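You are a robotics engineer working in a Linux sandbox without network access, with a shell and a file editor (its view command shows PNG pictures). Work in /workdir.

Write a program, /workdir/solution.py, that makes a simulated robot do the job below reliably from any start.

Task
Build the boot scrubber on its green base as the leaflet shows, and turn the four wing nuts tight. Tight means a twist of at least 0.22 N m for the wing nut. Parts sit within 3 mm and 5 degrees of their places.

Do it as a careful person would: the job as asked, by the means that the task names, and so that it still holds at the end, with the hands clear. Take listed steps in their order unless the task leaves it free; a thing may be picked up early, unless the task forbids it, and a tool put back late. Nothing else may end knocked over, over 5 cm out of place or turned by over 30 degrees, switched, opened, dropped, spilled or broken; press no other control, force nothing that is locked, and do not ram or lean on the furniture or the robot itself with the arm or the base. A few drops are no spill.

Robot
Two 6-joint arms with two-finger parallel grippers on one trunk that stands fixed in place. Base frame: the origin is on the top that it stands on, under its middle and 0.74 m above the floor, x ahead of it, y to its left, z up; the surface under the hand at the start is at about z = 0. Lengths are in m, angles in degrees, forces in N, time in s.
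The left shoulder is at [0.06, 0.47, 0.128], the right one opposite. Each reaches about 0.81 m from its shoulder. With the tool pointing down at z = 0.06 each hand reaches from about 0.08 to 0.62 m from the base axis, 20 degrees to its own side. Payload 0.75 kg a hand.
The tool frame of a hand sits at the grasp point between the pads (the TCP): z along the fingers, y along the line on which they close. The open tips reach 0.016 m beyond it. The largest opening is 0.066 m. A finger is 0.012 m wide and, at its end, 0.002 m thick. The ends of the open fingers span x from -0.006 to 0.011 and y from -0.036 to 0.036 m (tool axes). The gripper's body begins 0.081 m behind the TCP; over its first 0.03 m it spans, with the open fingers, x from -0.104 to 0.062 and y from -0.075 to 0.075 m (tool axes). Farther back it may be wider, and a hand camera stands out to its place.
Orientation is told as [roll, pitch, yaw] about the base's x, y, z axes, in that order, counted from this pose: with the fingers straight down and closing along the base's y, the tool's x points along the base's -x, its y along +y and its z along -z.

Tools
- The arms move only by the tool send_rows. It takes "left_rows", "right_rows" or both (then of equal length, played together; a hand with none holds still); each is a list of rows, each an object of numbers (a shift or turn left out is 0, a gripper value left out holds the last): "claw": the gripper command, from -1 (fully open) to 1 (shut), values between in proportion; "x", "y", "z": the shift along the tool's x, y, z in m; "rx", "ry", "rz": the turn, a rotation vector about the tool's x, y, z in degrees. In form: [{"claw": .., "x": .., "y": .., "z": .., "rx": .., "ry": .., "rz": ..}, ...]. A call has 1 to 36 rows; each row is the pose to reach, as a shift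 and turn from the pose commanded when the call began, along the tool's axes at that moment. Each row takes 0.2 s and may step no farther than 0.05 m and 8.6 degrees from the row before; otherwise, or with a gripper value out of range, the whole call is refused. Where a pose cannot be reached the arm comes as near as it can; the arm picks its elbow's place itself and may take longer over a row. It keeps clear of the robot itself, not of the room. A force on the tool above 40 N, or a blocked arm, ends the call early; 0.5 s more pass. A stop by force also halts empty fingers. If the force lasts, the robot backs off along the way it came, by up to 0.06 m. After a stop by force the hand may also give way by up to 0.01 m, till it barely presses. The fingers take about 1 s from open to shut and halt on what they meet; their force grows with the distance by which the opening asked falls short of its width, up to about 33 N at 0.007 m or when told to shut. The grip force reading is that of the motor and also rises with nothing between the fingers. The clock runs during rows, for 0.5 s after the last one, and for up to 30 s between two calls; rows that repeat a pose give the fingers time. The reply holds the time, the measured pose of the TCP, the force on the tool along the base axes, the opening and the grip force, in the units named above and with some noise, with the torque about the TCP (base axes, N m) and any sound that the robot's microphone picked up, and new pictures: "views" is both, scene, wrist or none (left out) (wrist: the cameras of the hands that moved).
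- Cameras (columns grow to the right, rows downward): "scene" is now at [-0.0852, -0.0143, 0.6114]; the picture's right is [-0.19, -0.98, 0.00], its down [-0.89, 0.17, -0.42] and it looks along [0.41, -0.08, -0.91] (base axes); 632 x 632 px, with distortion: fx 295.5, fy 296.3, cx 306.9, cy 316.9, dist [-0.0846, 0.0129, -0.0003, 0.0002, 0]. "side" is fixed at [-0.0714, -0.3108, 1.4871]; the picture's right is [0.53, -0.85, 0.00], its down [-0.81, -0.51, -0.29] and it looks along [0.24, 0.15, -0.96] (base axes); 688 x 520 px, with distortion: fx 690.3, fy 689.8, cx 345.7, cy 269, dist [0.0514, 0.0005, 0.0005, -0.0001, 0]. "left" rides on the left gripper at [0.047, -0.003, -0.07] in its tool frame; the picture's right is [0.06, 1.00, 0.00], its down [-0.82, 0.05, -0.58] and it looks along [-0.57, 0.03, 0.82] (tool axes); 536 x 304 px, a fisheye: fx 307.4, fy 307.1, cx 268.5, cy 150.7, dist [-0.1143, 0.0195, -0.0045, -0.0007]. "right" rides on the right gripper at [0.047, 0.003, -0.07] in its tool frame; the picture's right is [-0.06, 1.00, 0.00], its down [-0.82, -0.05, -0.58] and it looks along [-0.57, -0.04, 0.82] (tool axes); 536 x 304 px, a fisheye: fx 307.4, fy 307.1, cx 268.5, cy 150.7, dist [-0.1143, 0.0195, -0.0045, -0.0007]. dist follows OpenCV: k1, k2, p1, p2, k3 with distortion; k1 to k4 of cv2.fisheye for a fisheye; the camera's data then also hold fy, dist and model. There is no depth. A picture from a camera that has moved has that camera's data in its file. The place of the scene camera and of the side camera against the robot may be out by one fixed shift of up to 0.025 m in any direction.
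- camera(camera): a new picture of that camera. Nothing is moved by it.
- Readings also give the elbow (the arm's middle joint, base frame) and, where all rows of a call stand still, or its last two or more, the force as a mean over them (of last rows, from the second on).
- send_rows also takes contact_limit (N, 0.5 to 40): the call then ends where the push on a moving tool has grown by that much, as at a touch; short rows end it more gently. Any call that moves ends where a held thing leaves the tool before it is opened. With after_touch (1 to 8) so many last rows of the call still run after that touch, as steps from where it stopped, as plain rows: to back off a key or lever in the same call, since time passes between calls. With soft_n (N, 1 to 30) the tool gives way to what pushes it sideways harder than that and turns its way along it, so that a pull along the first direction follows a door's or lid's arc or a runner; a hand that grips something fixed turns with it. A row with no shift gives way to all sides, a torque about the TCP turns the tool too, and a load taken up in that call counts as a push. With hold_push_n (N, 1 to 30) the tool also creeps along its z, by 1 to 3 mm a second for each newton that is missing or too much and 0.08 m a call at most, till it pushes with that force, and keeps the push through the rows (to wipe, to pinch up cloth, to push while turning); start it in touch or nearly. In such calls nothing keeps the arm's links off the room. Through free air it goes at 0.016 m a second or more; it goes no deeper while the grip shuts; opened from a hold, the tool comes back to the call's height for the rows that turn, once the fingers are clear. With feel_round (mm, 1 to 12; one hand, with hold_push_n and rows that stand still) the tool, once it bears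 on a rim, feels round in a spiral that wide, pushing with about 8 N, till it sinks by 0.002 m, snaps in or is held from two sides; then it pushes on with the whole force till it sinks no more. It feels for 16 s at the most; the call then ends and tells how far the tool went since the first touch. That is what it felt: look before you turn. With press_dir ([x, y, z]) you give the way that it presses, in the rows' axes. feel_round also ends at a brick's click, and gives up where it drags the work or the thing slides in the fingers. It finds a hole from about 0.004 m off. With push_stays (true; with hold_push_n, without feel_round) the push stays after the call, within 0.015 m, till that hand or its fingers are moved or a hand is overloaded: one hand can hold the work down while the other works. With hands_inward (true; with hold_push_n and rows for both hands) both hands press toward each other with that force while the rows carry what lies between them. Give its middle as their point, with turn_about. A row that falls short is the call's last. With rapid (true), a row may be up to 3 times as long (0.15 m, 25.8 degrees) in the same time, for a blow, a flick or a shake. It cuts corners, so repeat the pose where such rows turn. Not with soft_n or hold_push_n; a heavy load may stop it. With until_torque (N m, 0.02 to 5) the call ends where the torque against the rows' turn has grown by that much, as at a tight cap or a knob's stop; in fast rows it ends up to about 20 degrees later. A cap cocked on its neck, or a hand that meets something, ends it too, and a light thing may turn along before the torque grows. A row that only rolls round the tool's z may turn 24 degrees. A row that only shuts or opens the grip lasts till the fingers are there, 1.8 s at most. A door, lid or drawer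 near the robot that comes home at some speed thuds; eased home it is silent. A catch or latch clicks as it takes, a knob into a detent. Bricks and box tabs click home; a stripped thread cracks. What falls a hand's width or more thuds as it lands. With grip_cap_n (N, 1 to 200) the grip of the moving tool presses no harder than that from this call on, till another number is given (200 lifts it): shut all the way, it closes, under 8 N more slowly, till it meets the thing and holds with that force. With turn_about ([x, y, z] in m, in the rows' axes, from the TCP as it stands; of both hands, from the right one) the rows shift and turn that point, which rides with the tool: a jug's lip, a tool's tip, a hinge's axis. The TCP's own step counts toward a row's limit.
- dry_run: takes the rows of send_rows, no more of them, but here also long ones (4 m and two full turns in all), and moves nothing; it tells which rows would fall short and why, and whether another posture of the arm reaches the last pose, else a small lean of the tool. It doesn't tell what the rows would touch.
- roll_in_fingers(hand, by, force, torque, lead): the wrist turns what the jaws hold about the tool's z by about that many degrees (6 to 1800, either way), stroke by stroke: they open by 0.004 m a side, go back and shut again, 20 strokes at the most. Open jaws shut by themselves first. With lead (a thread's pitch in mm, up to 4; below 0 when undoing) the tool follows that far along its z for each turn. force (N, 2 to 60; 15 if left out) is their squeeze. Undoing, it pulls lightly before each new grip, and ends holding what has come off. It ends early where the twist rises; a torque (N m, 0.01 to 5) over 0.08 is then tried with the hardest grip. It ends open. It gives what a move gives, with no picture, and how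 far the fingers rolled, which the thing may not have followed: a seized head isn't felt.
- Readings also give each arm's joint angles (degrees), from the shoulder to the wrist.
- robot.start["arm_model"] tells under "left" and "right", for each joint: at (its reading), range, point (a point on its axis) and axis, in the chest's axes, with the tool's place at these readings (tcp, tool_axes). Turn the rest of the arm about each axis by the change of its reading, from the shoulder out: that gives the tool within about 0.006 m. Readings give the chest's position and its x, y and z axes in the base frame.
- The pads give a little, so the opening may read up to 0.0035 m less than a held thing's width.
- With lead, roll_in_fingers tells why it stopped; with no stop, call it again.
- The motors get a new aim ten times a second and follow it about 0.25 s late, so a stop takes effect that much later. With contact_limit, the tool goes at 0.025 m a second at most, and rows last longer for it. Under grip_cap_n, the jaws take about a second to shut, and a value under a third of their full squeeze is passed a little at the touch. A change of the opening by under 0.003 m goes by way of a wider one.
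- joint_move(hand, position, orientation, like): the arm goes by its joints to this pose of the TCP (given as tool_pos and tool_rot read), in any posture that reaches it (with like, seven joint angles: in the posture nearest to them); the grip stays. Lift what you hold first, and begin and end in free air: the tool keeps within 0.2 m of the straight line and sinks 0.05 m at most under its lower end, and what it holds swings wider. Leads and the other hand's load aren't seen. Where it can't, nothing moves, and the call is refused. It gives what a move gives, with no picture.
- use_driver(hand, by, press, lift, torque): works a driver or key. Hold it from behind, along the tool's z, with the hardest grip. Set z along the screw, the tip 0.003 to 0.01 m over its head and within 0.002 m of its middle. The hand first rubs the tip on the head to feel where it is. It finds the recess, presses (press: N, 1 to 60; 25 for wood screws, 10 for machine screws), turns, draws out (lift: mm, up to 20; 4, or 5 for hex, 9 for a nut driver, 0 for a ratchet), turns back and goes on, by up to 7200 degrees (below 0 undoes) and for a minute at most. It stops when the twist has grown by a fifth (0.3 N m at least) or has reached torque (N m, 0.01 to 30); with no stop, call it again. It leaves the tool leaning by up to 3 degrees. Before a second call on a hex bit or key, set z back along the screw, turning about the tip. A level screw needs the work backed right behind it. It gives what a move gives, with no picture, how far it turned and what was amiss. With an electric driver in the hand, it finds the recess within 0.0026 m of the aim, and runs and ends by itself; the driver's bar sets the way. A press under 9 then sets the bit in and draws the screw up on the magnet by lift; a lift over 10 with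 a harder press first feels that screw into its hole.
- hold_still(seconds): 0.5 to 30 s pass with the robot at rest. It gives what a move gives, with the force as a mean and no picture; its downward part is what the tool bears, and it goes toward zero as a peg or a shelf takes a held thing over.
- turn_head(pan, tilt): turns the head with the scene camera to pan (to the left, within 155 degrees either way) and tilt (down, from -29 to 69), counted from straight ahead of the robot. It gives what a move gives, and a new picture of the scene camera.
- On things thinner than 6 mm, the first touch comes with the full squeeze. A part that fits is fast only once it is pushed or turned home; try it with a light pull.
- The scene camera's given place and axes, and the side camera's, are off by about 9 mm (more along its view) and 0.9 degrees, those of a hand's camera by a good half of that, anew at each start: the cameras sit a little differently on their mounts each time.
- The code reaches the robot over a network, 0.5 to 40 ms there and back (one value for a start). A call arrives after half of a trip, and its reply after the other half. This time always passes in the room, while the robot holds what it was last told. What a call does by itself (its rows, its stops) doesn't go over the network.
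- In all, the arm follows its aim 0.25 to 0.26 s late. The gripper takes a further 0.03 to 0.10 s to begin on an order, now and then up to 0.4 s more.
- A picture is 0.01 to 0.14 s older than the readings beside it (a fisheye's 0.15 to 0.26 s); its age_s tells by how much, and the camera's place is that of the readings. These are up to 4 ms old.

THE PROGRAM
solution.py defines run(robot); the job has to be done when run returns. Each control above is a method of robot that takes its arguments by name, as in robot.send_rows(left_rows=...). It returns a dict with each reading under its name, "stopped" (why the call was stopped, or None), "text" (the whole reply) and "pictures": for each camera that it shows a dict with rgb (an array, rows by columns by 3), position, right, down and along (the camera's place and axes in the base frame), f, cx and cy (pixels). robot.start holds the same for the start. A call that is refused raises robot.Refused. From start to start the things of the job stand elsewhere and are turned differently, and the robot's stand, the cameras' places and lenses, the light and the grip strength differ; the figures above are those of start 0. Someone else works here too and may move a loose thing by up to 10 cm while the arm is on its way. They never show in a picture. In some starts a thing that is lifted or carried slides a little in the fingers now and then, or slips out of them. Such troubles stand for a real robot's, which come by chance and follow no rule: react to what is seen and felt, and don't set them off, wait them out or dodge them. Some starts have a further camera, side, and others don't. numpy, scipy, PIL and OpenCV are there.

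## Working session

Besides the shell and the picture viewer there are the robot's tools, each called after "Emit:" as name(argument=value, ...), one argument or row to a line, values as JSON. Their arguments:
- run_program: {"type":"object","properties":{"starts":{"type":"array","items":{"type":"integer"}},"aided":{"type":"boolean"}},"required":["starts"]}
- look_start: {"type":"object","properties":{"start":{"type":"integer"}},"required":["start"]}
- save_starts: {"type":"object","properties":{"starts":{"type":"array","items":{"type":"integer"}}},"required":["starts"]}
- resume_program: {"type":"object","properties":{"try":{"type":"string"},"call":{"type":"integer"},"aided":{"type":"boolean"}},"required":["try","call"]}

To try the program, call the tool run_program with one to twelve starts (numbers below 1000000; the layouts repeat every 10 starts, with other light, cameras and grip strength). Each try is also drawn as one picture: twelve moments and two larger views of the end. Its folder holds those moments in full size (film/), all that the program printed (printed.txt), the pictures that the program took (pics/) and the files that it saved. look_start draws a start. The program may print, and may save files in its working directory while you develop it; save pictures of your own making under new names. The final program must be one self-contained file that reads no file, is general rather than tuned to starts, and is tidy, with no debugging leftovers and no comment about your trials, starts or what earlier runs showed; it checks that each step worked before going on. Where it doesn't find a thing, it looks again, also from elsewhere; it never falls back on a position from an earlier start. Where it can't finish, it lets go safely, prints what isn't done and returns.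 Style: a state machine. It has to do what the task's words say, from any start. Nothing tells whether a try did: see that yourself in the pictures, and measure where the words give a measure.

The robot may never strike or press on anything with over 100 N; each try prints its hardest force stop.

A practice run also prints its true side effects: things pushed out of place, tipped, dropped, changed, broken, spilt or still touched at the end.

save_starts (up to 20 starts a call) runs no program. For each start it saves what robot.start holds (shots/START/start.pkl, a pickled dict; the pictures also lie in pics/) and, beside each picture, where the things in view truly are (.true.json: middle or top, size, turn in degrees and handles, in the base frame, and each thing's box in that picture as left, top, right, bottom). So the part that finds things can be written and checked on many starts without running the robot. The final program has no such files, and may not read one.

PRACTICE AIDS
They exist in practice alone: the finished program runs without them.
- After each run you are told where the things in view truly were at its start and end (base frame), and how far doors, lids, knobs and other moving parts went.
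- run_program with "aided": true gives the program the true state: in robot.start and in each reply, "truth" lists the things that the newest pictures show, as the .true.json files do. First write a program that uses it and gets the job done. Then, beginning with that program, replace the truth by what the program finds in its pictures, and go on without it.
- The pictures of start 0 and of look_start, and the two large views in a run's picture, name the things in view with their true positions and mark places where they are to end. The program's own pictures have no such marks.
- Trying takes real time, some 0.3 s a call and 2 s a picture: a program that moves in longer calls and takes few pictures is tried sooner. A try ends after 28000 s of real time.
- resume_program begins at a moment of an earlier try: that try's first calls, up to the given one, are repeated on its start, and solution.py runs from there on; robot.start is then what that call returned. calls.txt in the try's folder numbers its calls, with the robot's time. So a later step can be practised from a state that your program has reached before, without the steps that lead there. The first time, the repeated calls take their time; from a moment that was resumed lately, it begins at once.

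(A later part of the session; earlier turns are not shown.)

View /workdir/v/a.png

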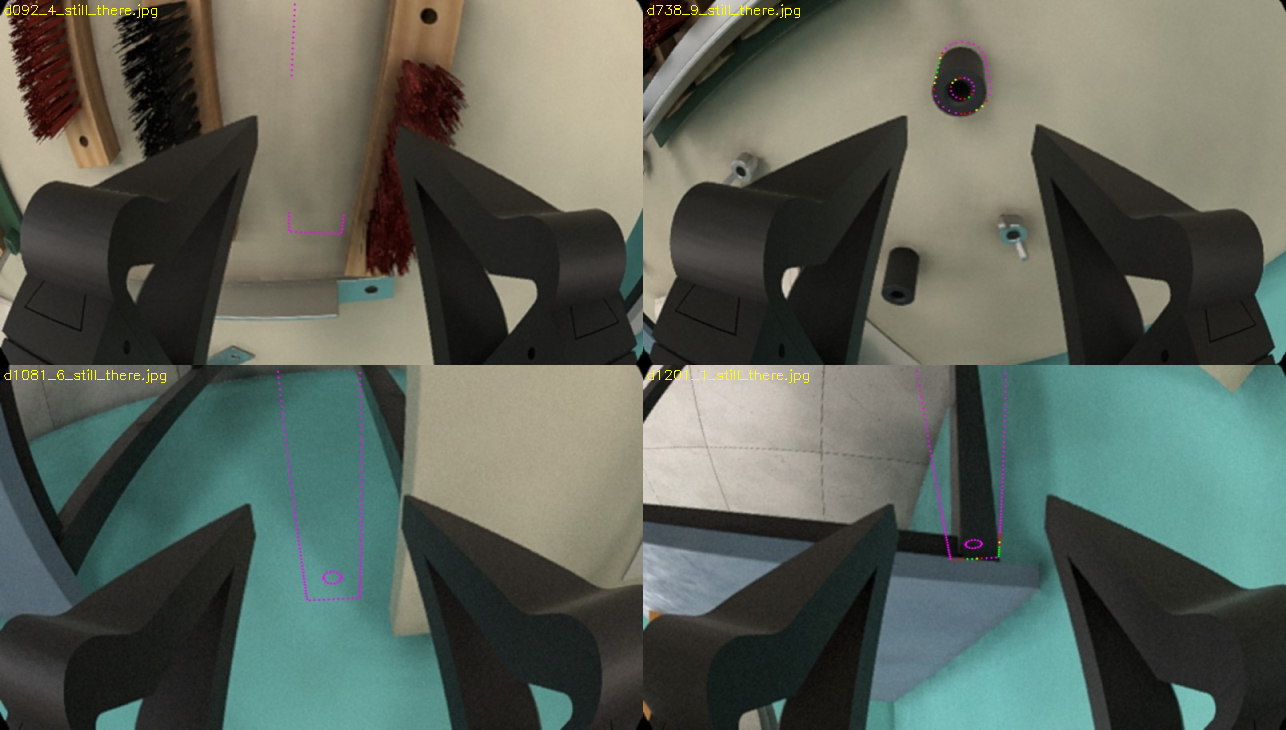

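```bash
cd /workdir; awk -F'[][ ]' '$2>=1040 && $2<=1140' runs/022_start54/log.txt | grep -v -E "glide|open|agree" | cut -c1-200 | head -70; cat src/j_cell.py
```

```text
[1075 2142 c74] == choose
[1075 2142 c74] == inspect right cover strip seat None tilt 16 at [ 619. -736.    0.] 118 to [140.   0.]
[1076 2147 c75]   go_and_see r True
[1077 2147 c75]    fit d1077_2_try_posture.jpg 28/111 | -0.6 -0.1 0.0 0.0 -0.0 1.5
[1077 2147 c75]    fit d1077_3_try_posture.jpg 27/120 | -1.1 -0.0 -0.1 -0.0 -0.0 -0.6
[1077 2147 c75]   pinpoint False [ 619. -736.    0.] 117.7
[1078 2150 c75]   go_and_see r True
[1079 2150 c75]    fit d1079_4_try_posture.jpg 46/113 | 0.0 0.1 0.0 0.0 -0.0 0.3
[1079 2150 c75]    fit d1079_5_try_posture.jpg 7/124 | 0.2 -0.7 -0.0 0.0 -0.0 -1.6
[1079 2150 c75]   pinpoint True [ 622.6 -704.3    0. ] -0.9
[1079 2150 c75] == grasp right cover strip seat None tilt 8 at [ 623. -704.    0.] -1 to [140.   0.]
[1081 2153 c75]    fit d1081_6_still_there.jpg 0/126 | -0.0 -0.0 0.0 0.0 -0.0 -0.0
[1081 2153 c75]   still_there False
[1081 2153 c75] SETBACK grasp Setback('the cover strip has been moved') 
[1081 2153 c75] == recover
[1082 2154 c75] == choose
[1088 2175 c76] stock cov(622,-704) win(591,124) win(447,-452) win(475,-16) win(407,-144)
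[1088 2175 c76] == inspect right cover strip seat None tilt 8 at [ 623. -704.    0.] -1 to [140.   0.]
[1089 2182 c76]   go_and_see r True
[1090 2182 c76]    fit d1090_7_try_posture.jpg 44/126 | 0.4 -0.1 -0.1 0.0 0.0 0.3
[1090 2182 c76]    fit d1090_8_try_posture.jpg 44/133 | 0.2 -0.1 -0.1 0.0 0.0 0.3
[1090 2182 c76]   pinpoint True [ 615.  -742.3   -0.1] 117.0
[1090 2182 c76] == grasp right cover strip seat None tilt 16 at [ 615. -742.   -0.] 117 to [140.   0.]
[1092 2185 c76]    fit d1092_9_still_there.jpg 4/122 | -1.2 -0.6 -0.0 0.0 -0.0 -1.2
[1092 2185 c76]   still_there False
[1092 2185 c76] SETBACK grasp Setback('the cover strip has been moved') 
[1092 2185 c76] == recover
[1093 2186 c76] == choose
[1098 2198 c77] stock cov(614,-742) win(475,-18) win(587,124) win(443,-452) win(409,-144)
[1098 2198 c77] == inspect right cover strip seat None tilt 16 at [ 615. -742.   -0.] 117 to [140.   0.]
[1099 2206 c77]   go_and_see r True
[1100 2206 c77]    fit d1100_0_try_posture.jpg 25/111 | 0.1 0.4 0.0 -0.0 0.0 -0.7
[1100 2206 c77]    fit d1100_1_try_posture.jpg 45/149 | -1.2 0.2 -0.1 0.0 -0.0 -0.4
[1100 2206 c77]   pinpoint False [ 615.  -742.3   -0.1] 117.0
[1101 2209 c77]   go_and_see r True
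[1102 2209 c77]    fit d1102_2_try_posture.jpg 47/113 | 0.0 -0.4 -0.0 0.0 -0.0 0.2
[1102 2209 c78]    fit d1102_3_try_posture.jpg 50/119 | -0.0 -0.3 -0.0 -0.0 -0.0 0.2
[1102 2209 c78]   pinpoint True [ 611.  -714.6   14. ] -1.0
[1102 2209 c78] == grasp right cover strip seat None tilt 8 at [ 611. -715.   14.] -1 to [140.   0.]
[1104 2212 c78]    fit d1104_4_still_there.jpg 0/126 | 0.0 0.0 0.0 0.0 0.0 0.0
[1104 2212 c78]   still_there False
[1104 2212 c78] SETBACK grasp Setback('the cover strip has been moved') 
[1104 2212 c78] == recover
[1105 2213 c78] == choose
[1109 2225 c78] stock cov(610,-714) win(447,-452) win(591,124) win(479,-20) win(407,-140)
[1109 2225 c78] == inspect right cover strip seat None tilt 8 at [ 611. -715.   14.] -1 to [140.   0.]
[1110 2232 c78]   go_and_see r True
[1111 2232 c78]    fit d1111_5_try_posture.jpg 44/127 | 0.8 0.1 -0.0 0.0 0.0 -0.1
[1111 2232 c79]    fit d1111_6_try_posture.jpg 48/136 | -0.4 -0.2 0.1 -0.0 -0.0 -0.3
[1111 2232 c79]   pinpoint True [ 602.4 -733.5   14.1] 118.9
[1111 2232 c79] == grasp right cover strip seat None tilt 8 at [ 602. -733.   14.] 119 to [140.   0.]
[1113 2234 c79]    fit d1113_7_still_there.jpg 1/126 | 0.3 0.2 -0.0 -0.0 0.0 -0.1
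[1113 2234 c79]   still_there False
[1113 2234 c79] SETBACK grasp Setback('the cover strip has been moved') 
[1113 2234 c79] == recover
[1114 2235 c79] == choose
[1119 2248 c79] stock cov(602,-733) win(591,124) win(443,-452) win(479,-18) win(411,-140)
[1119 2248 c79] == inspect right cover strip seat None tilt 8 at [ 602. -733.   14.] 119 to [140.   0.]
[1120 2255 c79]   go_and_see r True
[1121 2255 c79]    fit d1121_8_try_posture.jpg 46/124 | -0.4 2.5 0.0 -0.0 0.0 3.7
[1121 2255 c80]    fit d1121_9_try_posture.jpg 22/110 | -0.2 -0.0 0.0 -0.0 0.0 -0.0
[1121 2255 c80]   pinpoint True [ 573.2 -764.9    0. ] 129.8
[1121 2255 c80] == grasp right cover strip seat None tilt 8 at [ 573. -765.    0.] 130 to [140.   0.]
[1123 2257 c80]    fit d1123_0_still_there.jpg 3/124 | 0.4 0.3 -0.0 -0.0 0.0 -0.2
[1123 2257 c80]   still_there False
[1123 2257 c80] SETBACK grasp Setback('the cover strip has been moved') 
[1123 2257 c80] == recover
[1124 2258 c80] == choose
[1128 2270 c80] stock cov(573,-764) win(587,124) win(447,-452) win(411,-144) win(475,-20)
[1128 2270 c80] == inspect right cover strip seat None tilt 8 at [ 573. -765.    0.] 130 to [140.   0.]
# ---------------------------------------------------------------- both arms and the head at the bench

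SURVEY_PANS, SURVEY_TILT = (38, 0, -38), 55
SLIP = 10 * DEG


def pointing(position, heading, tilt=0.0):
    """A tool pose whose camera looks toward the heading, with the fingers leaning that way by the tilt."""
    return pose(position, turn(Z * heading) @ turn(-Y * tilt) @ DOWN)


def backed_off(tool, distance=0.055):
    return tool @ pose(-Z * distance)


def whitener(covariance, shift, tilt):
    """Weights for a measured pose, with the least doubt that its covariance does not show."""
    return np.linalg.inv(np.linalg.cholesky(covariance + np.diag(np.repeat([shift, tilt], 3) ** 2)))


class Cell:
    def __init__(self, robot):
        self.robot, self.bench = robot, Bench()
        self.arms = [Arm(robot, side) for side in SHOULDERS]
        self.held = {}

    def other(self, arm):
        return self.arms[arm is self.arms[0]]

    def moving_bodies(self, arm, joints, opening=None):
        bodies = arm.bodies(joints, opening)[3:]
        if arm in self.held:
            part, in_hand = self.held[arm]
            tool = tool_pose(arm.side, joints)
            bodies += [Body(part.solids, tool @ pose(PAD, turn(Y * slip)) @ pose(-PAD) @ in_hand)
                       for slip in (-SLIP, SLIP)]
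        return bodies

    def obstacles(self, arm, without=None):
        without = self.held[arm][0] if arm in self.held else without
        return self.bench.bodies(without) + ROOM + arm.bodies()[:1]

    def lift_off(self, arm):
        """Lifts the held part off the table, and away from an arm's foot if it lies close to one."""
        part, in_hand = self.held[arm]
        lifted = raised(backed_off(arm.tool, 0.05), 0.015)
        away = np.concatenate([part.corners() - shoulder for shoulder in SHOULDERS.values()]) * (1, 1, 0)
        away = away[norm(away).argmin()]
        slanting = pose(unit(away) * 0.035) @ lifted
        if norm(away) < 0.135 and arm.reaches(slanting):
            crowd = Crowd(self.bench.bodies(part))
            if all(crowd.clearance([Body(part.solids, tool @ in_hand), *finger_bodies(tool, arm.opening)]) > 2 * MM
                   for tool in between(arm.tool, slanting, (0.2, 0.4, 0.6, 0.8))):
                lifted = slanting
        return arm.glide(lifted, 0.06)

    def route(self, arm, goal, opening=None):
        """Waypoints to the goal's joints that keep clear of everything, or None."""
        fixed, other = Crowd(self.obstacles(arm)), Crowd(self.other(arm).bodies())

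        def room(joints):
            bodies = self.moving_bodies(arm, joints, opening)
            return min(fixed.clearance(bodies, 0.012), other.clearance(bodies, 0.03) - 0.018)

        def clear(start, end):
            fractions = np.linspace(0, 1, int(abs(end - start)[:3].max() / (3 * DEG)
                                              + abs(end - start)[3:].max() / (20 * DEG)) + 3)[1:-1]
            return all(room(start + (end - start) * fraction) >= least for fraction in fractions)

        def lifted(joints, height, reach):
            tool = tool_pose(arm.side, joints)
            outward = (tool[:3, 3] - SHOULDERS[arm.side]) * (1, 1, 0)
            spot = SHOULDERS[arm.side] * (1, 1, 0) + unit(outward) * min(norm(outward), reach)
            joints = joints_for(arm.side, pose(spot + Z * max(height, tool[2, 3]), tool[:3, :3]))
            return np.clip(joints - arm.offsets, LOWEST, HIGHEST) + arm.offsets

        least = min(0.011, room(arm.joints) - MM, max(room(goal) - MM, 2 * MM))
        detours = [[]] + [[lifted(end, height, reach) for end in (arm.joints, goal)]
                          for height, reach in ((0.22, 0.5), (0.27, 0.4), (0.27, 0.28))]
        for detour in detours:
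            points = [arm.joints, *detour, goal]
            if not np.isnan(points).any() and room(goal) >= least and all(map(clear, points, points[1:])):
                return points[1:]
        return None

    def travel(self, arm, tool, opening=None):
        goal = joints_for(arm.side, tool)
        if not arm.reaches(tool, 0):
            raise Setback("a pose is out of reach")
        route = self.route(arm, goal, opening)
        if route is None and not self.is_parked(self.other(arm)):
            self.park(self.other(arm))
            route = self.route(arm, goal, opening)
        if route is None:
            raise Setback("no clear way for the %s arm" % arm.side)
        if arm.swing(route, opening=opening):
            raise Setback("the %s arm was stopped on its way" % arm.side)

    def rest_pose(self, arm, variant=0):
        outward = np.sign(SHOULDERS[arm.side][1])
        heading, reach = ((95, 0.25), (15, 0.22))[variant]
        spot = SHOULDERS[arm.side] * (1, 1, 0) + turn(Z * outward * heading * DEG) @ X * reach
        return pointing(spot + Z * (0.2, 0.27)[variant], outward * heading * DEG)

    def is_parked(self, arm, variant=0):
        return norm(arm.tool[:3, 3] - self.rest_pose(arm, variant)[:3, 3]) < 0.04

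    def park(self, arm, variant=0):
        if not self.is_parked(arm, variant):
            route = self.route(arm, joints_for(arm.side, self.rest_pose(arm, variant)))
            if route is None or arm.swing(route):
                raise Setback("the %s arm cannot get out of the way" % arm.side)

    def head_view(self, pan, tilt=SURVEY_TILT):
        view = View(self.robot.turn_head(pan=pan, tilt=tilt)["pictures"]["scene"])
        view.screens = [body for arm in self.arms for body in arm.bodies()]
        return view

    def lose(self, arm):
        """Notes that the held part is left where it is: it may have fallen there, and lie in any way."""
        part, in_hand = self.held.pop(arm)
        part.frame, arm.load = flattened(arm.tool @ in_hand), 0.0
        self.bench.upset.add(part.kind)

    def withdraw(self, arm):
        """Loosens the fingers unless they carry a part, and raises the hand out of whatever it is near."""
        if arm in self.held and (arm.opening < EMPTY or not arm.shut):
            self.lose(arm)
        if arm not in self.held and arm.opening < WIDE_OPEN - 0.012:
            arm.set_opening(arm.opening + 0.008)
        for _ in range(9):
            if Crowd(self.obstacles(arm)).clearance(self.moving_bodies(arm, arm.joints)) > 0.015:
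                break
            ways = (raised(arm.tool, 0.02), backed_off(arm.tool, 0.02), arm.leaned(raised(arm.tool, 0.02)))
            way = next(filter(arm.reaches, ways), None)
            if way is None:
                break
            before = arm.tool
            arm.glide(way, 0.03, free=False, contact_limit=22)
            if arm in self.held and norm(gap(arm.tool, before)[:3]) < 0.01:
                self.lose(arm)
                arm.set_opening(arm.opening + 0.008)

    def survey(self, variant=0):
        """Looks over the whole table with the head."""
        for arm in self.arms:
            self.park(arm, variant)
        views = [self.head_view(pan) for pan in SURVEY_PANS]
        if share(np.concatenate([self.bench.place_head(view) for view in views])) < 0.35:
            self.follow_base(views[1])
            for view in views:
                self.bench.place_head(view)
        if not self.bench.leaflet:
            self.bench.find_leaflet(views)
        self.bench.take_stock(views)

    def follow_base(self, view):
        """Finds a base that has been moved: roughly with the head, then with a hand's camera."""
        bench = self.bench
        view.frame = pose(view.given[:3, 3] + bench.head_shift, view.given[:3, :3] @ bench.head_turn)
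        bench.track_base(view, 0.11, 4 * MM)
        arm = min(self.arms, key=lambda arm: norm(SHOULDERS[arm.side] - bench.base.frame[:3, 3]))
        if not (self.go_and_see(arm, bench.base, bench.bodies(), (0.36, 0.42, 0.48), (48, 62, 76))
                and bench.track_base(arm.look(), 0.012, 1.5 * MM) > 0.4):
            raise Setback("the base is lost")

    def comb_table(self, kinds):
        """Looks over the table, patch by patch, with the hands' cameras till a part of the kinds shows."""
        patches = np.array(list(itertools.product((0.16, 0.36, 0.56), np.arange(-0.6, 0.61, 0.2), [0.0])))
        for patch in patches[np.argsort(norm(patches - self.bench.base.frame[:3, 3] - 0.2 * X))]:
            arm = self.arms[int(patch[1] < 0)]
            crowd = Crowd(self.obstacles(arm))
            tools = [tool for tool in self.viewpoints(arm, patch, (0.3, 0.36), (75, 60, 45), range(-90, 91, 30), 25 * DEG)
                     if crowd.clearance(self.moving_bodies(arm, joints_for(arm.side, tool), WIDE_OPEN), 0.04) >= 0.04]
            if tools:
                try:
                    self.travel(arm, tools[len(tools) // 6], WIDE_OPEN)
                except Setback:
                    continue
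                self.bench.take_stock([arm.look()], whole_table=False)
                if any(map(self.bench.loose, kinds)):
                    return

    def viewpoints(self, arm, target, distances, elevations, headings, sight=27 * DEG):
        """Reachable tool poses whose camera sees the target; headings count from the arm's own."""
        outward = target - SHOULDERS[arm.side]
        for distance, elevation, heading in itertools.product(distances, elevations, headings):
            tool = pointing((0, 0, 0), np.arctan2(outward[1], outward[0]) + heading * DEG,
                            (90 - elevation) * DEG - sight)
            tool[:3, 3] = target - carry(tool, arm.mount[:3, 3] + distance * (turn(-Y * sight) @ Z))
            if arm.reaches(tool, 7 * DEG):
                yield tool

    def go_and_see(self, arm, body, scene, distances, elevations, keep_off=(), then=None, also=np.zeros((0, 3)),
                   tried=()):
        """Takes the hand's camera to where it sees as much of the body's outline as it can."""
        corners = np.r_[body.corners(), also]
        target = (corners.min(0) + corners.max(0)) / 2
        tools = [tool for sight in (18, 31)
                 for tool in self.viewpoints(arm, target, distances, elevations, range(-120, 121, 24), sight * DEG)]
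        promises = []
        for tool in tools + [arm.tool]:
            view = arm.imagine(tool)
            pixels = view.project(corners)
            fresh = all(norm(unit(view.eye - target) - unit(carry(old, arm.mount[:3, 3]) - target)) > 0.35
                        for old in tried)
            if fresh and view.shows(pixels, 14).all():
                delay = arm.effort(tool) + (0 if then is None else arm.effort(tool, joints_for(arm.side, then)))
                promises.append((np.sqrt(norm(np.ptp(pixels, axis=0))) * np.exp(-delay / 30), tool))
        fixed, moving = Crowd(self.obstacles(arm)), Crowd(keep_off)
        merits = []
        for promise, tool in sorted(promises, key=lambda pair: -pair[0]):
            bodies = self.moving_bodies(arm, joints_for(arm.side, tool), WIDE_OPEN)
            if min(moving.clearance(bodies, 0.035) - 0.015, fixed.clearance(bodies, 0.02)) > 0.019:
                edges = Edges(arm.imagine(tool), body, scene, 8)
                merits.append((promise * (edges.weight.sum() / edges.whole) ** 2, tool))
                if len(merits) >= 16:
                    break
        for _, tool in sorted(merits, key=lambda pair: -pair[0])[:3]:
            if arm.effort(tool) < 0.01 and arm.opening > WIDE_OPEN - 3 * MM:
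                return True
            route = self.route(arm, joints_for(arm.side, tool), WIDE_OPEN)
            if route is not None:
                return not arm.swing(route, opening=WIDE_OPEN)
        return False

    def sight_fingers(self, arm):
        """Finds where the hand's camera sits by looking at its own fingertips. True if they were seen."""
        sightings = []
        for opening in (0.008, 0.036, WIDE_OPEN):
            arm.send([arm.aim] * 3, opening)
            view = arm.look()
            view.frame, view.screens = arm.given_mount, []
            tips = finger_bodies(pose(), arm.opening, FINGER_TIPS)
            sightings += [(view, tip, tips) for tip in tips]
        nudge = best_nudge(sightings, view.frame, (0.012, 0.012, 0.018, 0, 0, 0), (0.7 * MM, 0.7 * MM, 2 * MM, 1, 1, 1))
        belief = Belief([view for view, _, _ in sightings[::2]], np.array([4, 4, 8]) * MM, 0.45 * DEG)
        belief.apply(gap(inverse(nudge @ view.frame) @ view.frame, pose()))
        if share(fit(sightings, [belief], (7, 5, 4, 3, 2, 2))) < 0.35:
            return False
        arm.mount = view.frame
        arm.finger_sighting = view.frame, whitener(belief.covariance, 0.15 * MM, 0.05 * DEG)
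        return True

    def sight_base(self, arm):
        """Measures the hand's camera against the base, for the adjustment."""
        base, view = self.bench.base, arm.look()
        if len(arm.base_sightings) < 2:
            yaws = yaw_of(base.frame) + np.arange(-16, 17, 1) * DEG
            score, frame = Ground([view], base.frame[:3, 3], 0.35).best(BASE_PATTERN, FEET, yaws=yaws)
            if score < 0.3:
                return False
            view.frame = base.frame @ inverse(frame) @ view.frame
            view.screens = finger_bodies(view.frame @ inverse(arm.mount), arm.opening)
        belief = Belief([view] + view.screens, 0.03, 5 * DEG)
        support = fit([(view, base, self.bench.bodies())], [belief], (14, 10, 6, 4, 3, 2))
        if share(support) < 0.45:
            return False
        arm.base_sightings.append((arm.reading, inverse(base.frame) @ view.frame,
                                   whitener(belief.covariance, 0.3 * MM, 0.05 * DEG)))
        return True

    def adjust(self):
        """Finds the joints' offsets, the cameras' mounts and the base's place that suit all sightings."""
        base = self.bench.base
        guess = np.r_[base.frame[:2, 3], FEET, yaw_of(base.frame)]

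        def misfit(values):
            terms = [(values[:4] - guess) / (0.03, 0.03, 0.7 * MM, 3 * DEG)]
            for arm, (offsets, shift) in zip(self.arms, values[4:].reshape(2, 2, 6)):
                mount, weights = arm.finger_sighting
                terms += [offsets / (np.repeat([1.5, 4.5], 3) * DEG), weights @ shift]
                for reading, seen, weights in arm.base_sightings:
                    camera = tool_pose(arm.side, reading + offsets) @ mount @ nudged(pose(), shift)
                    terms.append(weights @ gap(inverse(flat_pose(*values[:4]) @ seen) @ camera, pose()))
            return np.concatenate(terms)

        start = np.r_[guess, np.concatenate([np.r_[arm.calibration, np.zeros(6)] for arm in self.arms])]
        best = least_squares(misfit, start, x_scale=MM, max_nfev=6)
        best = least_squares(misfit, best.x, x_scale=MM, max_nfev=6, loss="soft_l1", f_scale=2)
        moved = flat_pose(*best.x[:4]) @ inverse(base.frame)
        for body in self.bench.bodies():
            body.frame = moved @ body.frame
        for arm, (offsets, shift) in zip(self.arms, best.x[4:].reshape(2, 2, 6)):
            arm.calibration, arm.mount = offsets, arm.finger_sighting[0] @ nudged(pose(), shift)
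        return np.sqrt(np.mean(best.fun ** 2))

    def calibrate(self, arm, wanted=5):
        """Looks at the base from postures that differ as much as they can."""
        target, arm.base_sightings = self.bench.base.frame[:3, 3] + Z * 0.04, []
        crowd = Crowd(self.obstacles(arm))
        tools = [tool for tool in self.viewpoints(arm, target, (0.29, 0.35), (48, 62, 76), range(-120, 121, 20))
                 if crowd.clearance(self.moving_bodies(arm, joints_for(arm.side, tool)), 0.05) >= 0.05]
        postures = np.array([joints_for(arm.side, tool) for tool in tools]) * (2, 2, 2, 1, 1, 0.6)
        novelty = -norm(postures - postures.mean(0))
        for attempt in range(min(len(tools), wanted + 4)):
            choice = novelty.argmax()
            distance = norm(postures - postures[choice])
            novelty = np.minimum(novelty, distance) if attempt else distance
            try:
                self.travel(arm, tools[choice])
            except Setback:
                continue
            if self.sight_base(arm) and len(arm.base_sightings) <= 2:
                self.adjust()
            if len(arm.base_sightings) >= wanted:
                break
        self.park(arm)
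        return len(arm.base_sightings) >= 3
```

```bash
cd /workdir; grep -E "stock|== inspect.*cover|== lay" runs/022_start54/log.txt | cut -c1-260 | sed -n '1p;8,16p'; ls runs/022_start54/pics | grep scene | tail -32 | head -12; python3 - <<'E'
import json,glob
for f in sorted(glob.glob('/workdir/shots/*/pics/*scene.true.json'))[:1]: print(f)
E
ls shots
```

```text
[53 131 c9] stock sid(264,-124) sid(273,-231) red(287,456) red(239,319) bla(299,392) bla(114,140) cov(345,-404) cov(339,-339) scr(631,277) scr(450,371) spa(482,134) spa(486,-374) spa(501,-184) spa(589,44) win(591,124) win(643,315) win(675,283) win(447,-452) wi
[483 937 c37] stock sid(273,-233) sid(264,-124) cov(337,-339) cov(345,-404) scr(398,285) spa(482,136) spa(486,-375) spa(501,-185) spa(587,44) win(591,124) win(447,-452) win(407,-144) win(479,-24)
[599 1125 c46] == lay_down
[611 1168 c47] stock sid(275,-233) sid(266,-124) cov(347,-344) cov(347,-404) scr(396,271) spa(485,-374) spa(482,134) spa(498,-184) spa(589,44) win(411,-144) win(443,-452) win(475,-16) win(591,124) win(499,271) win(458,287)
[694 1343 c53] stock sid(266,-124) sid(269,-229) cov(347,-344) cov(343,-404) spa(479,-372) spa(482,134) spa(498,-184) spa(587,44) win(587,124) win(447,-450) win(475,-16) win(411,-144)
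[745 1446 c56] stock sid(275,-233) sid(266,-124) cov(345,-404) cov(347,-344) spa(481,134) spa(485,-373) spa(587,44) win(591,124) win(411,-144) win(443,-452) win(475,-24)
[826 1596 c60] == lay_down
[873 1696 c62] stock sid(266,-124) sid(271,-231) cov(343,-404) cov(347,-344) win(587,124) win(443,-448) win(479,-24) win(407,-140)
[921 1790 c65] == lay_down
[971 1908 c68] stock cov(339,-339) cov(343,-404) win(587,124) win(447,-452) win(477,-16) win(407,-140)
356_scene.json
356_scene.png
524_scene.json
524_scene.png
525_scene.json
525_scene.png
526_scene.json
526_scene.png
656_scene.json
656_scene.png
657_scene.json
657_scene.png
/workdir/shots/0/pics/000_scene.true.json
0
1
10
11
12
13
14
15
16
17
18
19
2
3
4
5
6
7
8
9
```

```bash
cd /workdir; cat src/k_plan.py
```

```text
# ---------------------------------------------------------------- choosing the next move

FIRST_TWIST, LAST_TWIST = -140 * DEG, 150 * DEG


class Move:
    """One arm takes a part with a grip to a target pose: a seat on the base, or a spot on the table."""

    def __init__(self, arm, part, grip, target, seat=None, clearing=None, pull=None):
        """`clearing` is a part that this one lies in the way of. With a `pull` it is only drawn that way."""
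        self.arm, self.part, self.grip, self.target, self.seat = arm, part, grip, target, seat
        self.clearing, self.pull = clearing, pull


def release_opening(grip):
    return grip.width + 4 * MM


class Planner:
    def __init__(self, cell):
        self.cell, self.bench = cell, cell.bench
        self.failed_grips = []

    def hand_room(self, arm, crowd, tools, opening):
        """The least room that the hand has at the poses; below zero if one is out of reach."""
        palms = np.array([backed_off(tool, 0.1)[:3, 3] for tool in tools]) - SHOULDERS[arm.side]
        if not all(map(arm.reaches, tools)) or ((norm(palms[:, :2]) < 0.175) & (palms[:, 2] < 0.03)).any():
            return -1.0
        return min(crowd.clearance(arm.bodies(joints_for(arm.side, tool), opening)[3:], 8 * MM) for tool in tools)

    def can_take(self, arm, crowd, frame, grip):
        tool = frame @ grip.tool
        if any(norm(gap(tool, failed) * (1, 1, 1, 0.1, 0.1, 0.1)) < 0.012 for failed in self.failed_grips):
            return False
        return self.hand_room(arm, crowd, [tool, backed_off(tool)], grip.opening) > 2.5 * MM

    def hover_height(self, kind, target):
        """How far over its seat a part is brought before it is lowered."""
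        return max(kind.peg, 0.05) + 0.014 + FEET - target[2, 3]

    def seatings(self, arm, kind, grip, crowd):
        """Where the arm can set a part held with the grip: (cost, seat, target), best first."""
        found = []
        for seat, spin in itertools.product(self.bench.free_seats(kind), kind.turns):
            target = self.bench.seat_frame(kind, seat) @ spin
            tools = [raised(target @ grip.tool, height) for height in (0, self.hover_height(kind, target))]
            if kind is NUT:
                tools = [arm.leaned(tool) for tool in tools]
            if arm.reaches(tools[0]) and arm.reaches(raised(tools[1], 0.01 * (kind is not NUT))):
                joints = joints_for(arm.side, tools[1])
                stretch = max(0, 45 * DEG - joints[2]) / (10 * DEG)
                twist = joints[5] - arm.offsets[5] - (FIRST_TWIST if kind is NUT else 0)
                found.append((stretch + abs(twist) / (90 * DEG), seat, target, tools))
        for cost, seat, target, tools in sorted(found, key=lambda entry: entry[0]):
            room = self.hand_room(arm, crowd, tools, release_opening(grip))
            if room > (3 * MM if kind is SPACER else 0):
                return cost, seat, target
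        return None

    def direct_grips(self, kind):
        return [grip for grip in kind.grips if grip.tilt <= (0 if kind is NUT else 17 * DEG)]

    def direct(self, parts, arms):
        """The best move that takes one of the parts straight to a seat, or None."""
        best = (np.inf, None)
        for part, arm in itertools.product(parts, arms):
            crowd = Crowd(self.cell.obstacles(arm, part))
            for grip in self.direct_grips(part.kind) if part.upright else ():
                tool = part.frame @ grip.tool
                if grip.cost >= best[0] or not arm.reaches(tool):
                    continue
                cost = grip.cost + abs(joints_for(arm.side, tool)[5]) / (150 * DEG)
                if cost < best[0] and self.can_take(arm, crowd, part.frame, grip):
                    seating = self.seatings(arm, part.kind, grip, crowd)
                    if seating and cost + seating[0] < best[0]:
                        best = cost + seating[0], Move(arm, part, grip, seating[2], seating[1])
        return best[1]

    def spot_for(self, arm, part, grip, onward=True, away_from=None):
        """A pose on the table where the arm can put the part, and from where it can go on to a seat."""
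        crowds = {each: Crowd(self.cell.obstacles(each, part)) for each in self.cell.arms}
        things = Crowd(self.bench.bodies(part) + ROOM[1:] + [each.bodies()[0] for each in self.cell.arms])
        takers = [(each, hold) for each in self.cell.arms for hold in self.direct_grips(part.kind)[:12]
                  if onward and self.seatings(each, part.kind, hold, crowds[each])]
        spots, room = self.bench.free_spots()
        stretch = [norm(spots - SHOULDERS[each.side]) for each in {arm, *(each for each, _ in takers[:1])}]
        cost = np.maximum(np.max(stretch, 0), 0.42) + 0.2 * norm(spots - part.frame[:3, 3]) - np.minimum(room, 0.08)
        if away_from is not None:
            cost += norm(spots - away_from.frame[:3, 3]) < 0.2
        lean, tool = grip.lean, grip.lean @ grip.tool
        for spot in spots[np.argsort(cost)[:70 if part.upright else 250]]:
            frames = [flat_pose(*spot, yaw) for yaw in np.arange(0, 360, 22.5) * DEG]
            frames = [frame for frame in frames if arm.reaches(frame @ tool, 5 * DEG)]
            for frame in sorted(frames, key=lambda frame: abs(joints_for(arm.side, frame @ tool)[3:] * (1, 0, 1)).sum()):
                if (things.clearance([Body(part.solids, frame), Body(part.solids, frame @ lean)], 0.02) >= 0.018
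                        and self.can_take(arm, crowds[arm], frame @ lean, grip)
                        and (not onward or any(each.reaches(frame @ hold.tool, 9 * DEG)
                                               and self.can_take(each, crowds[each], frame, hold)
                                               for each, hold in takers))):
                    return frame @ lean
        return None

    def relay(self, parts, arms, clearing=None):
        """A move that brings one of the parts to a better place on the table, or None."""
        takes = [(grip.cost + abs(joints_for(arm.side, part.frame @ grip.tool)[5]) / (150 * DEG), arm, part, grip)
                 for part, arm in itertools.product(parts, arms) for grip in part.grips
                 if arm.reaches(part.frame @ grip.tool)]
        crowds = {(arm, part): Crowd(self.cell.obstacles(arm, part)) for part in parts for arm in arms}
        possible = (take[1:] for take in sorted(takes, key=lambda take: take[0])
                    if self.can_take(take[1], crowds[take[1:3]], take[2].frame, take[3]))
        for arm, part, grip in itertools.islice(possible, 4):
            target = self.spot_for(arm, part, grip, clearing is None, clearing)
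            if target is None and not part.upright:
                target = self.spot_for(arm, part, grip, False)
            if target is not None:
                return Move(arm, part, grip, target, clearing=clearing)
        return None

    def clear_way(self, parts, arms):
        """A move that takes away a loose part which keeps the hands from one of the parts, or None."""
        for part, other in itertools.product(parts, self.bench.parts):
            if other is not part and other.seat is None and Crowd([other]).clearance([part], 0.06) < 0.06:
                crowds = {arm: Crowd([body for body in self.cell.obstacles(arm, part) if body is not other])
                          for arm in arms}
                if any(arm.reaches(part.frame @ grip.tool) and self.can_take(arm, crowds[arm], part.frame, grip)
                       for arm in arms for grip in part.grips):
                    move = self.relay([other], self.cell.arms, part)
                    if move:
                        return move
        return None

    def drag(self, parts, arms):
        """A move that draws one end of a part, which lies too far away to be gripped, toward a shoulder."""
        for length, part, arm in itertools.product((0.09, 0.06, 0.035), parts, arms):
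            if not part.upright or norm(part.frame[:2, 3] - SHOULDERS[arm.side][:2]) < 0.55:
                continue
            crowd, things = Crowd(self.cell.obstacles(arm, part)), Crowd(self.bench.bodies(part) + ROOM[1:])
            for grip in sorted(part.kind.draws, key=lambda grip: grip.tilt):
                tool = part.frame @ grip.tool
                pull = -unit(tool[:3, 2] * (1, 1, 0)) * length
                end = np.sign(grip.tool[0, 3]) * abs(part.kind.holes).max()
                pivot = pose(carry(part.frame, -0.6 * end * X))
                swing = np.cross(part.frame[:3, 0], pull)[2] / (1.6 * end)
                frames = [pivot @ flat_pose(0, 0, 0, swing * done) @ inverse(pivot) @ part.frame for done in (0.5, 1)]
                if (self.hand_room(arm, crowd, [raised(tool, 0.04), tool, pose(pull) @ tool], 0) > MM
                        and things.clearance([Body(part.solids, frame) for frame in frames], 0.01) > 5 * MM):
                    return Move(arm, part, grip, frames[1], pull=pull)
        return None

    def best_move(self, parts, arms, clearing=None):
        """Parts close to the base go first: what is built there would soon be in the hand's way."""
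        if clearing is not None:
            return self.relay(parts, arms, clearing)
        close = [part for part in parts if Crowd([self.bench.base]).clearance([part], 0.05) < 0.05]
        ways = [(way, close) for way in (self.direct, self.relay) if len(close) < len(parts)]
        ways += [(way, parts) for way in (self.direct, self.relay, self.clear_way, self.drag)]
        return next(filter(None, (way(some, arms) for way, some in ways)), None)
```

```bash
cd /workdir; awk -F'[][ ]' '$2>=971 && $2<=1076' runs/022_start54/log.txt | grep -v -E "glide|open|agree" | cut -c1-200 | head -70
```

```text
[971 1908 c68] stock cov(339,-339) cov(343,-404) win(587,124) win(447,-452) win(477,-16) win(407,-140)
[971 1908 c68] == inspect right cover strip seat 0 tilt 0 at [ 343. -404.    0.] 177 to [322. -70.]
[972 1913 c68]   go_and_see r True
[973 1913 c68]    fit d973_3_try_posture.jpg 66/139 | -0.0 -0.2 0.0 -0.0 -0.0 0.5
[973 1913 c68]    fit d973_4_try_posture.jpg 127/148 | -0.4 -0.6 -1.1 0.0 0.0 0.5
[973 1913 c68]   pinpoint True [ 331.8 -389.2   12.9] 178.3
[973 1913 c68] == grasp right cover strip seat 0 tilt 0 at [ 332. -389.   13.] 178 to [322. -70.]
[975 1917 c68]    fit d975_5_still_there.jpg 109/115 | 0.1 -0.7 -0.2 0.0 0.0 -0.1
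[975 1917 c68]   still_there True
[980 1927 c68] == bring
[984 1943 c69]   go_and_see l True
[984 1943 c69] == align
[986 1943 c69]    fit d986_6_measure_held.jpg 10/19 50/64 | 1.0 0.7 0.2 -0.2 0.2 0.0
[986 1943 c69]    fit d986_7_measure_held.jpg 155/158 93/96 5/5 0/0 15/19 59/64 | 0.2 -0.4 0.5 -0.0 -0.0 0.1 | -1.7 -0.0 -0.0 -0.3 0.5 -0.0 | 0.4 0.2 -0.4 -0.0 0.1 0.0
[986 1943 c69]   held 0.96 True from target [ 0.5  1.8 52.8  0.4  0.7  0.4] in hand [ 2.4  0.  -0.4  0.3  0.3 -0. ]
[990 1947 c69]    fit d990_8_measure_held.jpg 4/10 16/29 | 0.9 0.2 0.3 -0.1 0.2 0.1
[990 1947 c69]    fit d990_9_measure_held.jpg 151/158 80/90 1/1 0/0 8/10 18/29 | 0.3 0.1 0.5 -0.0 -0.0 0.0 | -2.1 -0.0 0.0 -0.2 1.2 0.0 | 0.2 0.2 -0.1 -0.0 0.1 -0.0
[990 1947 c69]   held 0.92 True from target [-0.4  1.3 29.9  0.1  0.   0.3] in hand [ 2.4  0.  -0.4  0.2  0.3  0. ]
[990 1947 c69] == insert
[997 1957 c70]    fit d997_0_measure_held.jpg 0/2 13/22 | 0.8 0.2 0.3 -0.1 0.2 0.1
[997 1957 c70]    fit d997_1_measure_held.jpg 148/158 70/87 0/0 0/0 0/2 13/22 | 0.4 0.4 0.5 -0.0 0.0 0.0 | -0.2 0.0 -0.0 -0.1 0.1 0.0 | 0.1 0.2 -0.0 -0.0 0.0 0.0
[997 1957 c70]   held 0.88 True from target [ 0.2  0.2 14.3 -0.2  0.2 -0. ] in hand [ 2.6  0.  -0.5  0.1  0.4  0. ]
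[997 1957 c70]   on_pegs True
[997 1957 c70] == lower
[1001 1960 c70]    fit d1001_2_measure_held.jpg 6/15 12/18 | 0.8 0.3 0.3 -0.1 0.2 0.1
[1001 1960 c70]    fit d1001_3_measure_held.jpg 128/143 60/70 6/13 105/112 8/15 14/18 | 0.1 0.2 0.6 -0.0 0.0 -0.0 | -0.1 -0.0 -0.0 -0.1 0.4 0.1 | 0.3 0.2 0.0 -0.0 0.1 0.0
[1001 1960 c70]   held 0.87 True from target [ 0.7  0.1 -0.2  0.1  0.4 -0. ] in hand [ 2.7 -0.  -0.5  0.1  0.8  0.1]
[1002 1961 c70] == verify
[1003 1962 c70] !! send_rows stopped in row 5 (right hand): the held thing left the tool; the commanded pose is now the {} []
[1005 1962 c70]    fit d1005_4_verify.jpg 139/157 50/60 7/13 109/134 8/15 12/18 | -0.2 -0.0 -0.7 -1.1 -0.1 0.0 | -0.1 0.9 -1.3 -0.1 0.0 -0.0 | 0.8 0.1 -0.1 -0.0 0.2 0.1
[1005 1962 c70] == count_in
[1005 1962 c70] == choose
[1005 1962 c70] == inspect right cover strip seat None tilt 0 at [ 339. -340.   14.] 177 to [140.   0.]
[1007 1969 c70]   go_and_see r True
[1008 1969 c70]    fit d1008_5_try_posture.jpg 60/131 | -1.0 -0.4 0.2 -0.0 0.0 0.4
[1008 1969 c70]    fit d1008_6_try_posture.jpg 121/146 | -0.6 -0.3 -1.2 0.0 0.0 0.4
[1008 1969 c70]   pinpoint True [ 334.4 -331.6   12.8] 178.2
[1008 1969 c71] == grasp right cover strip seat None tilt 0 at [ 334. -332.   13.] 178 to [140.   0.]
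[1010 1972 c71]    fit d1010_7_still_there.jpg 103/118 | 0.6 -0.1 -0.1 0.0 0.0 -0.1
[1010 1972 c71]   still_there True
[1015 1982 c71] == lay_down
[1021 2001 c71] == choose
[1021 2001 c71] == inspect left cover strip seat 1 tilt 0 at [140.   0.   0.] -90 to [325. 154.]
[1025 2018 c71]   go_and_see l True
[1026 2018 c71]    fit d1026_8_try_posture.jpg 144/144 | -1.7 1.2 -3.1 -0.1 -0.1 0.6
[1026 2018 c71]    fit d1026_9_try_posture.jpg 104/158 | 1.2 -0.4 -0.1 -0.0 0.0 -0.5
[1026 2018 c71]   pinpoint True [135.5   0.3  -3.1] 89.4
[1026 2018 c71] == choose
[1026 2018 c71] == search
[1032 2038 c72] stock cov(139,-4) win(591,124) win(443,-452) win(411,-144) win(475,-20)
[1032 2038 c72] == choose
[1032 2038 c72] == inspect left cover strip seat 1 tilt 0 at [139.  -4.   0.] 90 to [325. 154.]
[1034 2048 c72]   go_and_see l True
[1035 2048 c72]    fit d1035_0_try_posture.jpg 149/149 | -0.4 1.6 -2.9 -0.1 -0.1 -0.6
[1035 2048 c72]    fit d1035_1_try_posture.jpg 113/158 | -0.1 0.6 -0.3 -0.0 0.0 0.7
[1035 2048 c72]   pinpoint True [135.4   0.4  -2.9] 89.5
[1035 2048 c72] == choose
[1035 2048 c73] == search
[1075 2142 c74] == choose
[1075 2142 c74] == inspect right cover strip seat None tilt 16 at [ 619. -736.    0.] 118 to [140.   0.]
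[1076 2147 c75]   go_and_see r True
```

```bash
cd /workdir; grep -E "adjust|sight_" runs/022_start54/log.txt | cut -c1-150 | head -20;  awk -F'[][ ]' '$2>=150 && $2<=215' runs/022_start54/log.txt | grep -v -E "open|agree" | cut -c1-210 | head -60
```

```text
[9 16 c3]    fit sight_fingers 28/96 63/97 61/98 63/97 59/96 62/93 | -2.5 1.3 -19.9 0.2 0.4 -0.4
[17 32 c5]    fit sight_fingers 73/112 66/111 73/111 63/111 72/106 58/107 | -2.0 -5.1 0.2 0.5 0.1 0.2
[23 49 c6]    fit d023_1_sight_base.jpg 134/239 | -16.9 -30.3 -13.0 -4.6 3.6 0.2
[23 49 c6] adjust 0.28 [349.62  64.5    3.03] -1.6
[25 54 c6]    fit d025_2_sight_base.jpg 134/244 | -2.8 -5.4 -7.8 -0.6 2.0 -1.7
[25 54 c6] adjust 1.89 [342.3   48.05   3.37] -0.26
[28 64 c6]    fit d028_3_sight_base.jpg 210/242 | 0.7 5.6 3.8 0.4 0.4 -0.2
[31 73 c7]    fit d031_4_sight_base.jpg 167/295 | 6.7 -17.7 5.6 -2.7 -0.5 -2.9
[33 76 c7]    fit d033_5_sight_base.jpg 214/235 | 6.8 0.8 0.7 0.8 -0.3 -1.5
[37 96 c7]    fit d037_6_sight_base.jpg 86/351 | 19.6 -21.0 25.3 -3.1 -2.1 0.9
[39 102 c7]    fit d039_7_sight_base.jpg 104/227 | 15.5 -21.5 -6.0 -3.7 -3.9 0.4
[39 102 c7] adjust 2.85 [322.71  42.29   3.  ] -0.86
[41 105 c7]    fit d041_8_sight_base.jpg 229/253 | 4.7 2.1 -10.5 0.2 -0.9 -0.4
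[41 105 c8] adjust 3.89 [328.1   44.97   2.65] -0.04
[43 108 c8]    fit d043_9_sight_base.jpg 228/256 | 4.7 5.1 0.5 0.5 -0.0 0.0
[46 112 c8]    fit d046_0_sight_base.jpg 246/280 | 2.7 -2.3 -3.4 -0.4 -0.7 -0.3
[48 116 c8]    fit d048_1_sight_base.jpg 240/274 | 1.2 5.9 2.3 0.6 0.5 0.2
[50 127 c8] adjust 4.07 [323.19  42.11   2.88] -0.74
[150 326 c15]      glide l z 87.8 err [-1.6  0.2 -1.1  0.3  0.3 -0.1] F [0.2, 0.2, -2.7] o 27.2 
[150 326 c15] == bring
[153 335 c16]   go_and_see r True
[153 335 c16] == align
[155 335 c16]    fit d155_1_measure_held.jpg 95/197 | -0.5 -0.2 0.9 0.1 -0.2 0.0
[155 335 c16]    fit d155_2_measure_held.jpg 0/0 60/61 76/90 149/195 | -1.6 -0.2 -2.8 -0.2 -0.1 0.3 | 0.2 -0.1 3.0 0.0 -0.5 -0.1 | -0.5 -0.1 -0.4 0.1 -0.1 0.0
[155 335 c16]   held 0.93 True from target [ 1.3 -2.5 83.3 -0.  -0.3 -0.4] in hand [-1.7  0.1 -1.7  0.   0.4 -0.1]
[156 336 c16]      glide l z 113.4 err [ 1.3  0.5  0.3 -0.2 -0.1  0.2] F [3.9, -8.2, -0.2] o 27.2 
[157 340 c16]      glide l z 54.1 err [ 0.5  0.6 -0.9  0.2  0.3  0.2] F [0.8, -0.3, 0.7] o 27.2 
[159 340 c16]    fit d159_3_measure_held.jpg 128/177 | -1.2 0.2 -1.0 0.0 -0.1 0.2
[159 340 c16]    fit d159_4_measure_held.jpg 2/3 49/51 32/46 130/179 | -0.1 -1.5 -1.8 0.2 0.0 -0.0 | -1.8 -0.0 -0.5 -0.0 -0.6 -0.0 | -0.1 0.0 -0.2 -0.0 0.0 0.0
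[159 340 c16]   held 0.91 True from target [ 2.5 -0.6 26.2 -0.2 -0.2  0.5] in hand [-5.7  0.  -5.4 -0.   1.  -0. ]
[159 340 c16] == insert
[160 342 c16]      glide l z 45.4 err [ 1.2  0.2 -0.3 -0.2 -0.1 -0.1] F [1.0, -1.1, 1.2] o 27.2 
[161 343 c16]      glide l z 42.4 err [ 1.1  0.5  1.5 -0.  -0.1 -0.1] F [-0.2, 2.8, 3.7] o 27.0 
[162 344 c16]      glide l z 42.4 err [ 0.8  0.5  0.7 -0.  -0.1  0.1] F [-0.4, 1.5, 3.4] o 27.0 
[163 346 c16]      glide l z 42.4 err [ 0.9 -0.   0.4 -0.1 -0.2  0.1] F [-0.1, 2.0, 2.3] o 27.0 
[164 347 c16]      glide l z 42.4 err [ 0.9 -0.1  0.7 -0.  -0.1  0.1] F [-2.5, 6.3, -0.2] o 27.0 
[165 350 c16]      glide l z 34.9 err [ 1.9 -1.8  2.  -0.5 -0.4 -0.2] F [2.3, -1.7, 1.9] o 27.0 
[167 350 c16]    fit d167_5_measure_held.jpg 137/167 | -1.2 0.2 -1.1 0.0 -0.1 0.2
[167 350 c16]    fit d167_6_measure_held.jpg 2/3 44/45 29/44 135/167 | 0.0 -1.9 -2.0 0.3 0.0 -0.0 | -0.1 0.1 0.0 0.0 -0.2 0.1 | -0.1 0.1 -0.2 -0.0 0.0 0.0
[167 350 c16]   held 0.90 True from target [ 2.1 -2.4 11.1 -0.7 -0.6 -0.3] in hand [-5.8 -0.1 -5.4  0.   1.2  0.1]
[167 350 c16]   on_pegs False
[168 358 c16]   FEEL (np.float64(0.009000000000000001), 0.003)
[169 359 c16]      glide l z 34.4 err [ 1.6 -1.3  1.3 -0.6 -0.4 -0.2] F [0.3, 0.3, -2.4] o 27.0 
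[171 359 c16]    fit d171_7_measure_held.jpg 128/168 | -1.3 0.0 -1.0 0.0 -0.1 0.2
[171 359 c16]    fit d171_8_measure_held.jpg 2/4 38/43 29/43 128/168 | 0.0 -2.0 -2.0 0.3 0.0 -0.0 | -0.0 0.1 0.2 0.0 0.8 0.0 | -0.1 0.0 -0.2 0.0 0.0 0.0
[171 359 c16]   held 0.80 True from target [ 1.9 -1.9  9.2 -0.6  0.4 -0.2] in hand [-5.8 -0.1 -5.2  0.   0.5  0. ]
[171 359 c16]   on_pegs True
[171 359 c16] == lower
[172 361 c16]      glide l z 29.6 err [ 1.5 -1.6  1.3 -0.5 -0.3 -0.2] F [3.5, -3.3, 2.9] o 27.0 
[173 362 c16]      glide l z 25.1 err [ 1.5 -1.7  5.4 -0.5 -0.4 -0.2] F [2.1, -2.1, 10.1] o 27.0 
[175 362 c16]    fit d175_9_measure_held.jpg 133/167 | -1.1 -0.1 -1.0 0.0 -0.1 0.2
[175 362 c17]    fit d175_0_measure_held.jpg 1/4 39/43 29/46 132/166 | 0.0 -1.9 -2.1 0.3 0.1 -0.0 | 0.1 -0.0 -0.2 -0.0 0.6 -0.0 | -0.1 -0.0 -0.2 0.0 0.0 0.0
[175 362 c17]   held 0.81 True from target [ 1.4 -2.   4.5 -0.5  0.2 -0.1] in hand [-5.6  0.  -5.4 -0.  -0.1 -0. ]
[176 370 c17]   FEEL (np.float64(0.0005140401801443217), 0.0015)
[177 372 c17]      glide l z 29.5 err [ 1.3 -1.9  1.2 -0.6 -0.6 -0.2] F [-0.2, 0.2, 1.3] o 27.0 
[178 374 c17]      glide l z 25.0 err [ 1.3 -1.9  5.7 -0.6 -0.5 -0.2] F [-1.3, 0.9, 6.9] o 27.0 
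[180 374 c17]    fit d180_1_measure_held.jpg 142/168 | -1.1 -0.1 -0.9 0.1 -0.1 0.2
[180 374 c17]    fit d180_2_measure_held.jpg 1/4 39/44 31/45 142/168 | -0.0 -1.9 -2.1 0.3 0.0 -0.0 | -0.0 0.1 0.0 0.0 0.5 0.1 | -0.1 0.0 -0.1 0.0 0.0 0.0
[180 374 c17]   held 0.79 True from target [ 1.5 -2.1  4.4 -0.6  0.1 -0.2] in hand [-5.5 -0.  -5.3  0.  -0.6  0. ]
[181 382 c17]   FEEL (np.float64(0.0004337632108586606), 0.0015)
[182 383 c17]      glide l z 29.6 err [ 1.2 -1.7  0.8 -0.4 -0.4 -0.1] F [5.4, -7.5, 0.1] o 27.0 
[183 385 c17]      glide l z 25.1 err [ 1.2 -1.7  5.4 -0.7 -0.3 -0. ] F [1.8, -3.1, 11.3] o 27.0 
[185 385 c17]    fit d185_3_measure_held.jpg 154/168 | -1.0 0.1 -0.8 0.0 -0.1 0.2
[185 385 c17]    fit d185_4_measure_held.jpg 0/4 39/46 30/44 152/168 | -0.1 -1.7 -1.9 0.2 0.0 -0.0 | 0.3 0.0 -0.3 0.0 0.6 0.0 | -0.1 0.0 -0.2 -0.0 0.0 0.0
[185 385 c17]   held 0.74 True from target [ 1.4 -2.2  4.6 -0.6  0.3 -0. ] in hand [-5.1 -0.  -5.7  0.  -1.2  0. ]
[186 392 c17]   FEEL (np.float64(0.0005845429651031887), 0.0015)
[187 394 c17]      glide l z 29.3 err [ 1.  -1.5  1.1 -0.5 -0.3 -0.2] F [3.6, -5.5, 7.4] o 27.0 
[188 396 c17]      glide l z 24.8 err [ 0.9 -1.6  5.6 -0.6 -0.3 -0.2] F [1.3, -0.6, 11.6] o 27.0 
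[190 396 c17]    fit d190_5_measure_held.jpg 152/166 | -1.0 0.1 -0.9 0.0 -0.1 0.2
[190 396 c17]    fit d190_6_measure_held.jpg 1/5 38/45 27/44 153/166 | -0.0 -1.9 -2.0 0.3 0.1 -0.0 | -0.5 0.1 -0.0 0.1 0.3 0.1 | -0.1 0.0 -0.2 -0.0 0.0 0.0
[190 396 c17]   held 0.74 True from target [ 1.6 -2.1  4.6 -0.6  0.1 -0.2] in hand [-5.5 -0.1 -5.7  0.1 -1.5  0.1]
[191 404 c17]   FEEL (np.float64(0.0005693417853859916), 0.0015)
[191 404 c17] SETBACK lower Setback('the red sole brush stuck on its way down') 
[191 404 c17] == recover
[192 406 c17]      glide l z 50.3 err [-0.3  0.3 -0.8  0.2  0.2  0.1] F [-0.4, 0.7, -3.3] o 27.0 
[193 408 c17]      glide l z 69.6 err [-0.1  0.4 -1.2  0.1 -0.   0. ] F [-0.3, -0.5, -4.1] o 27.0 
[194 410 c17]      glide l z 88.3 err [-0.4  0.7 -1.4  0.  -0.   0.1] F [0.6, -1.0, -3.2] o 27.0 
[194 410 c17] == lay_down
```

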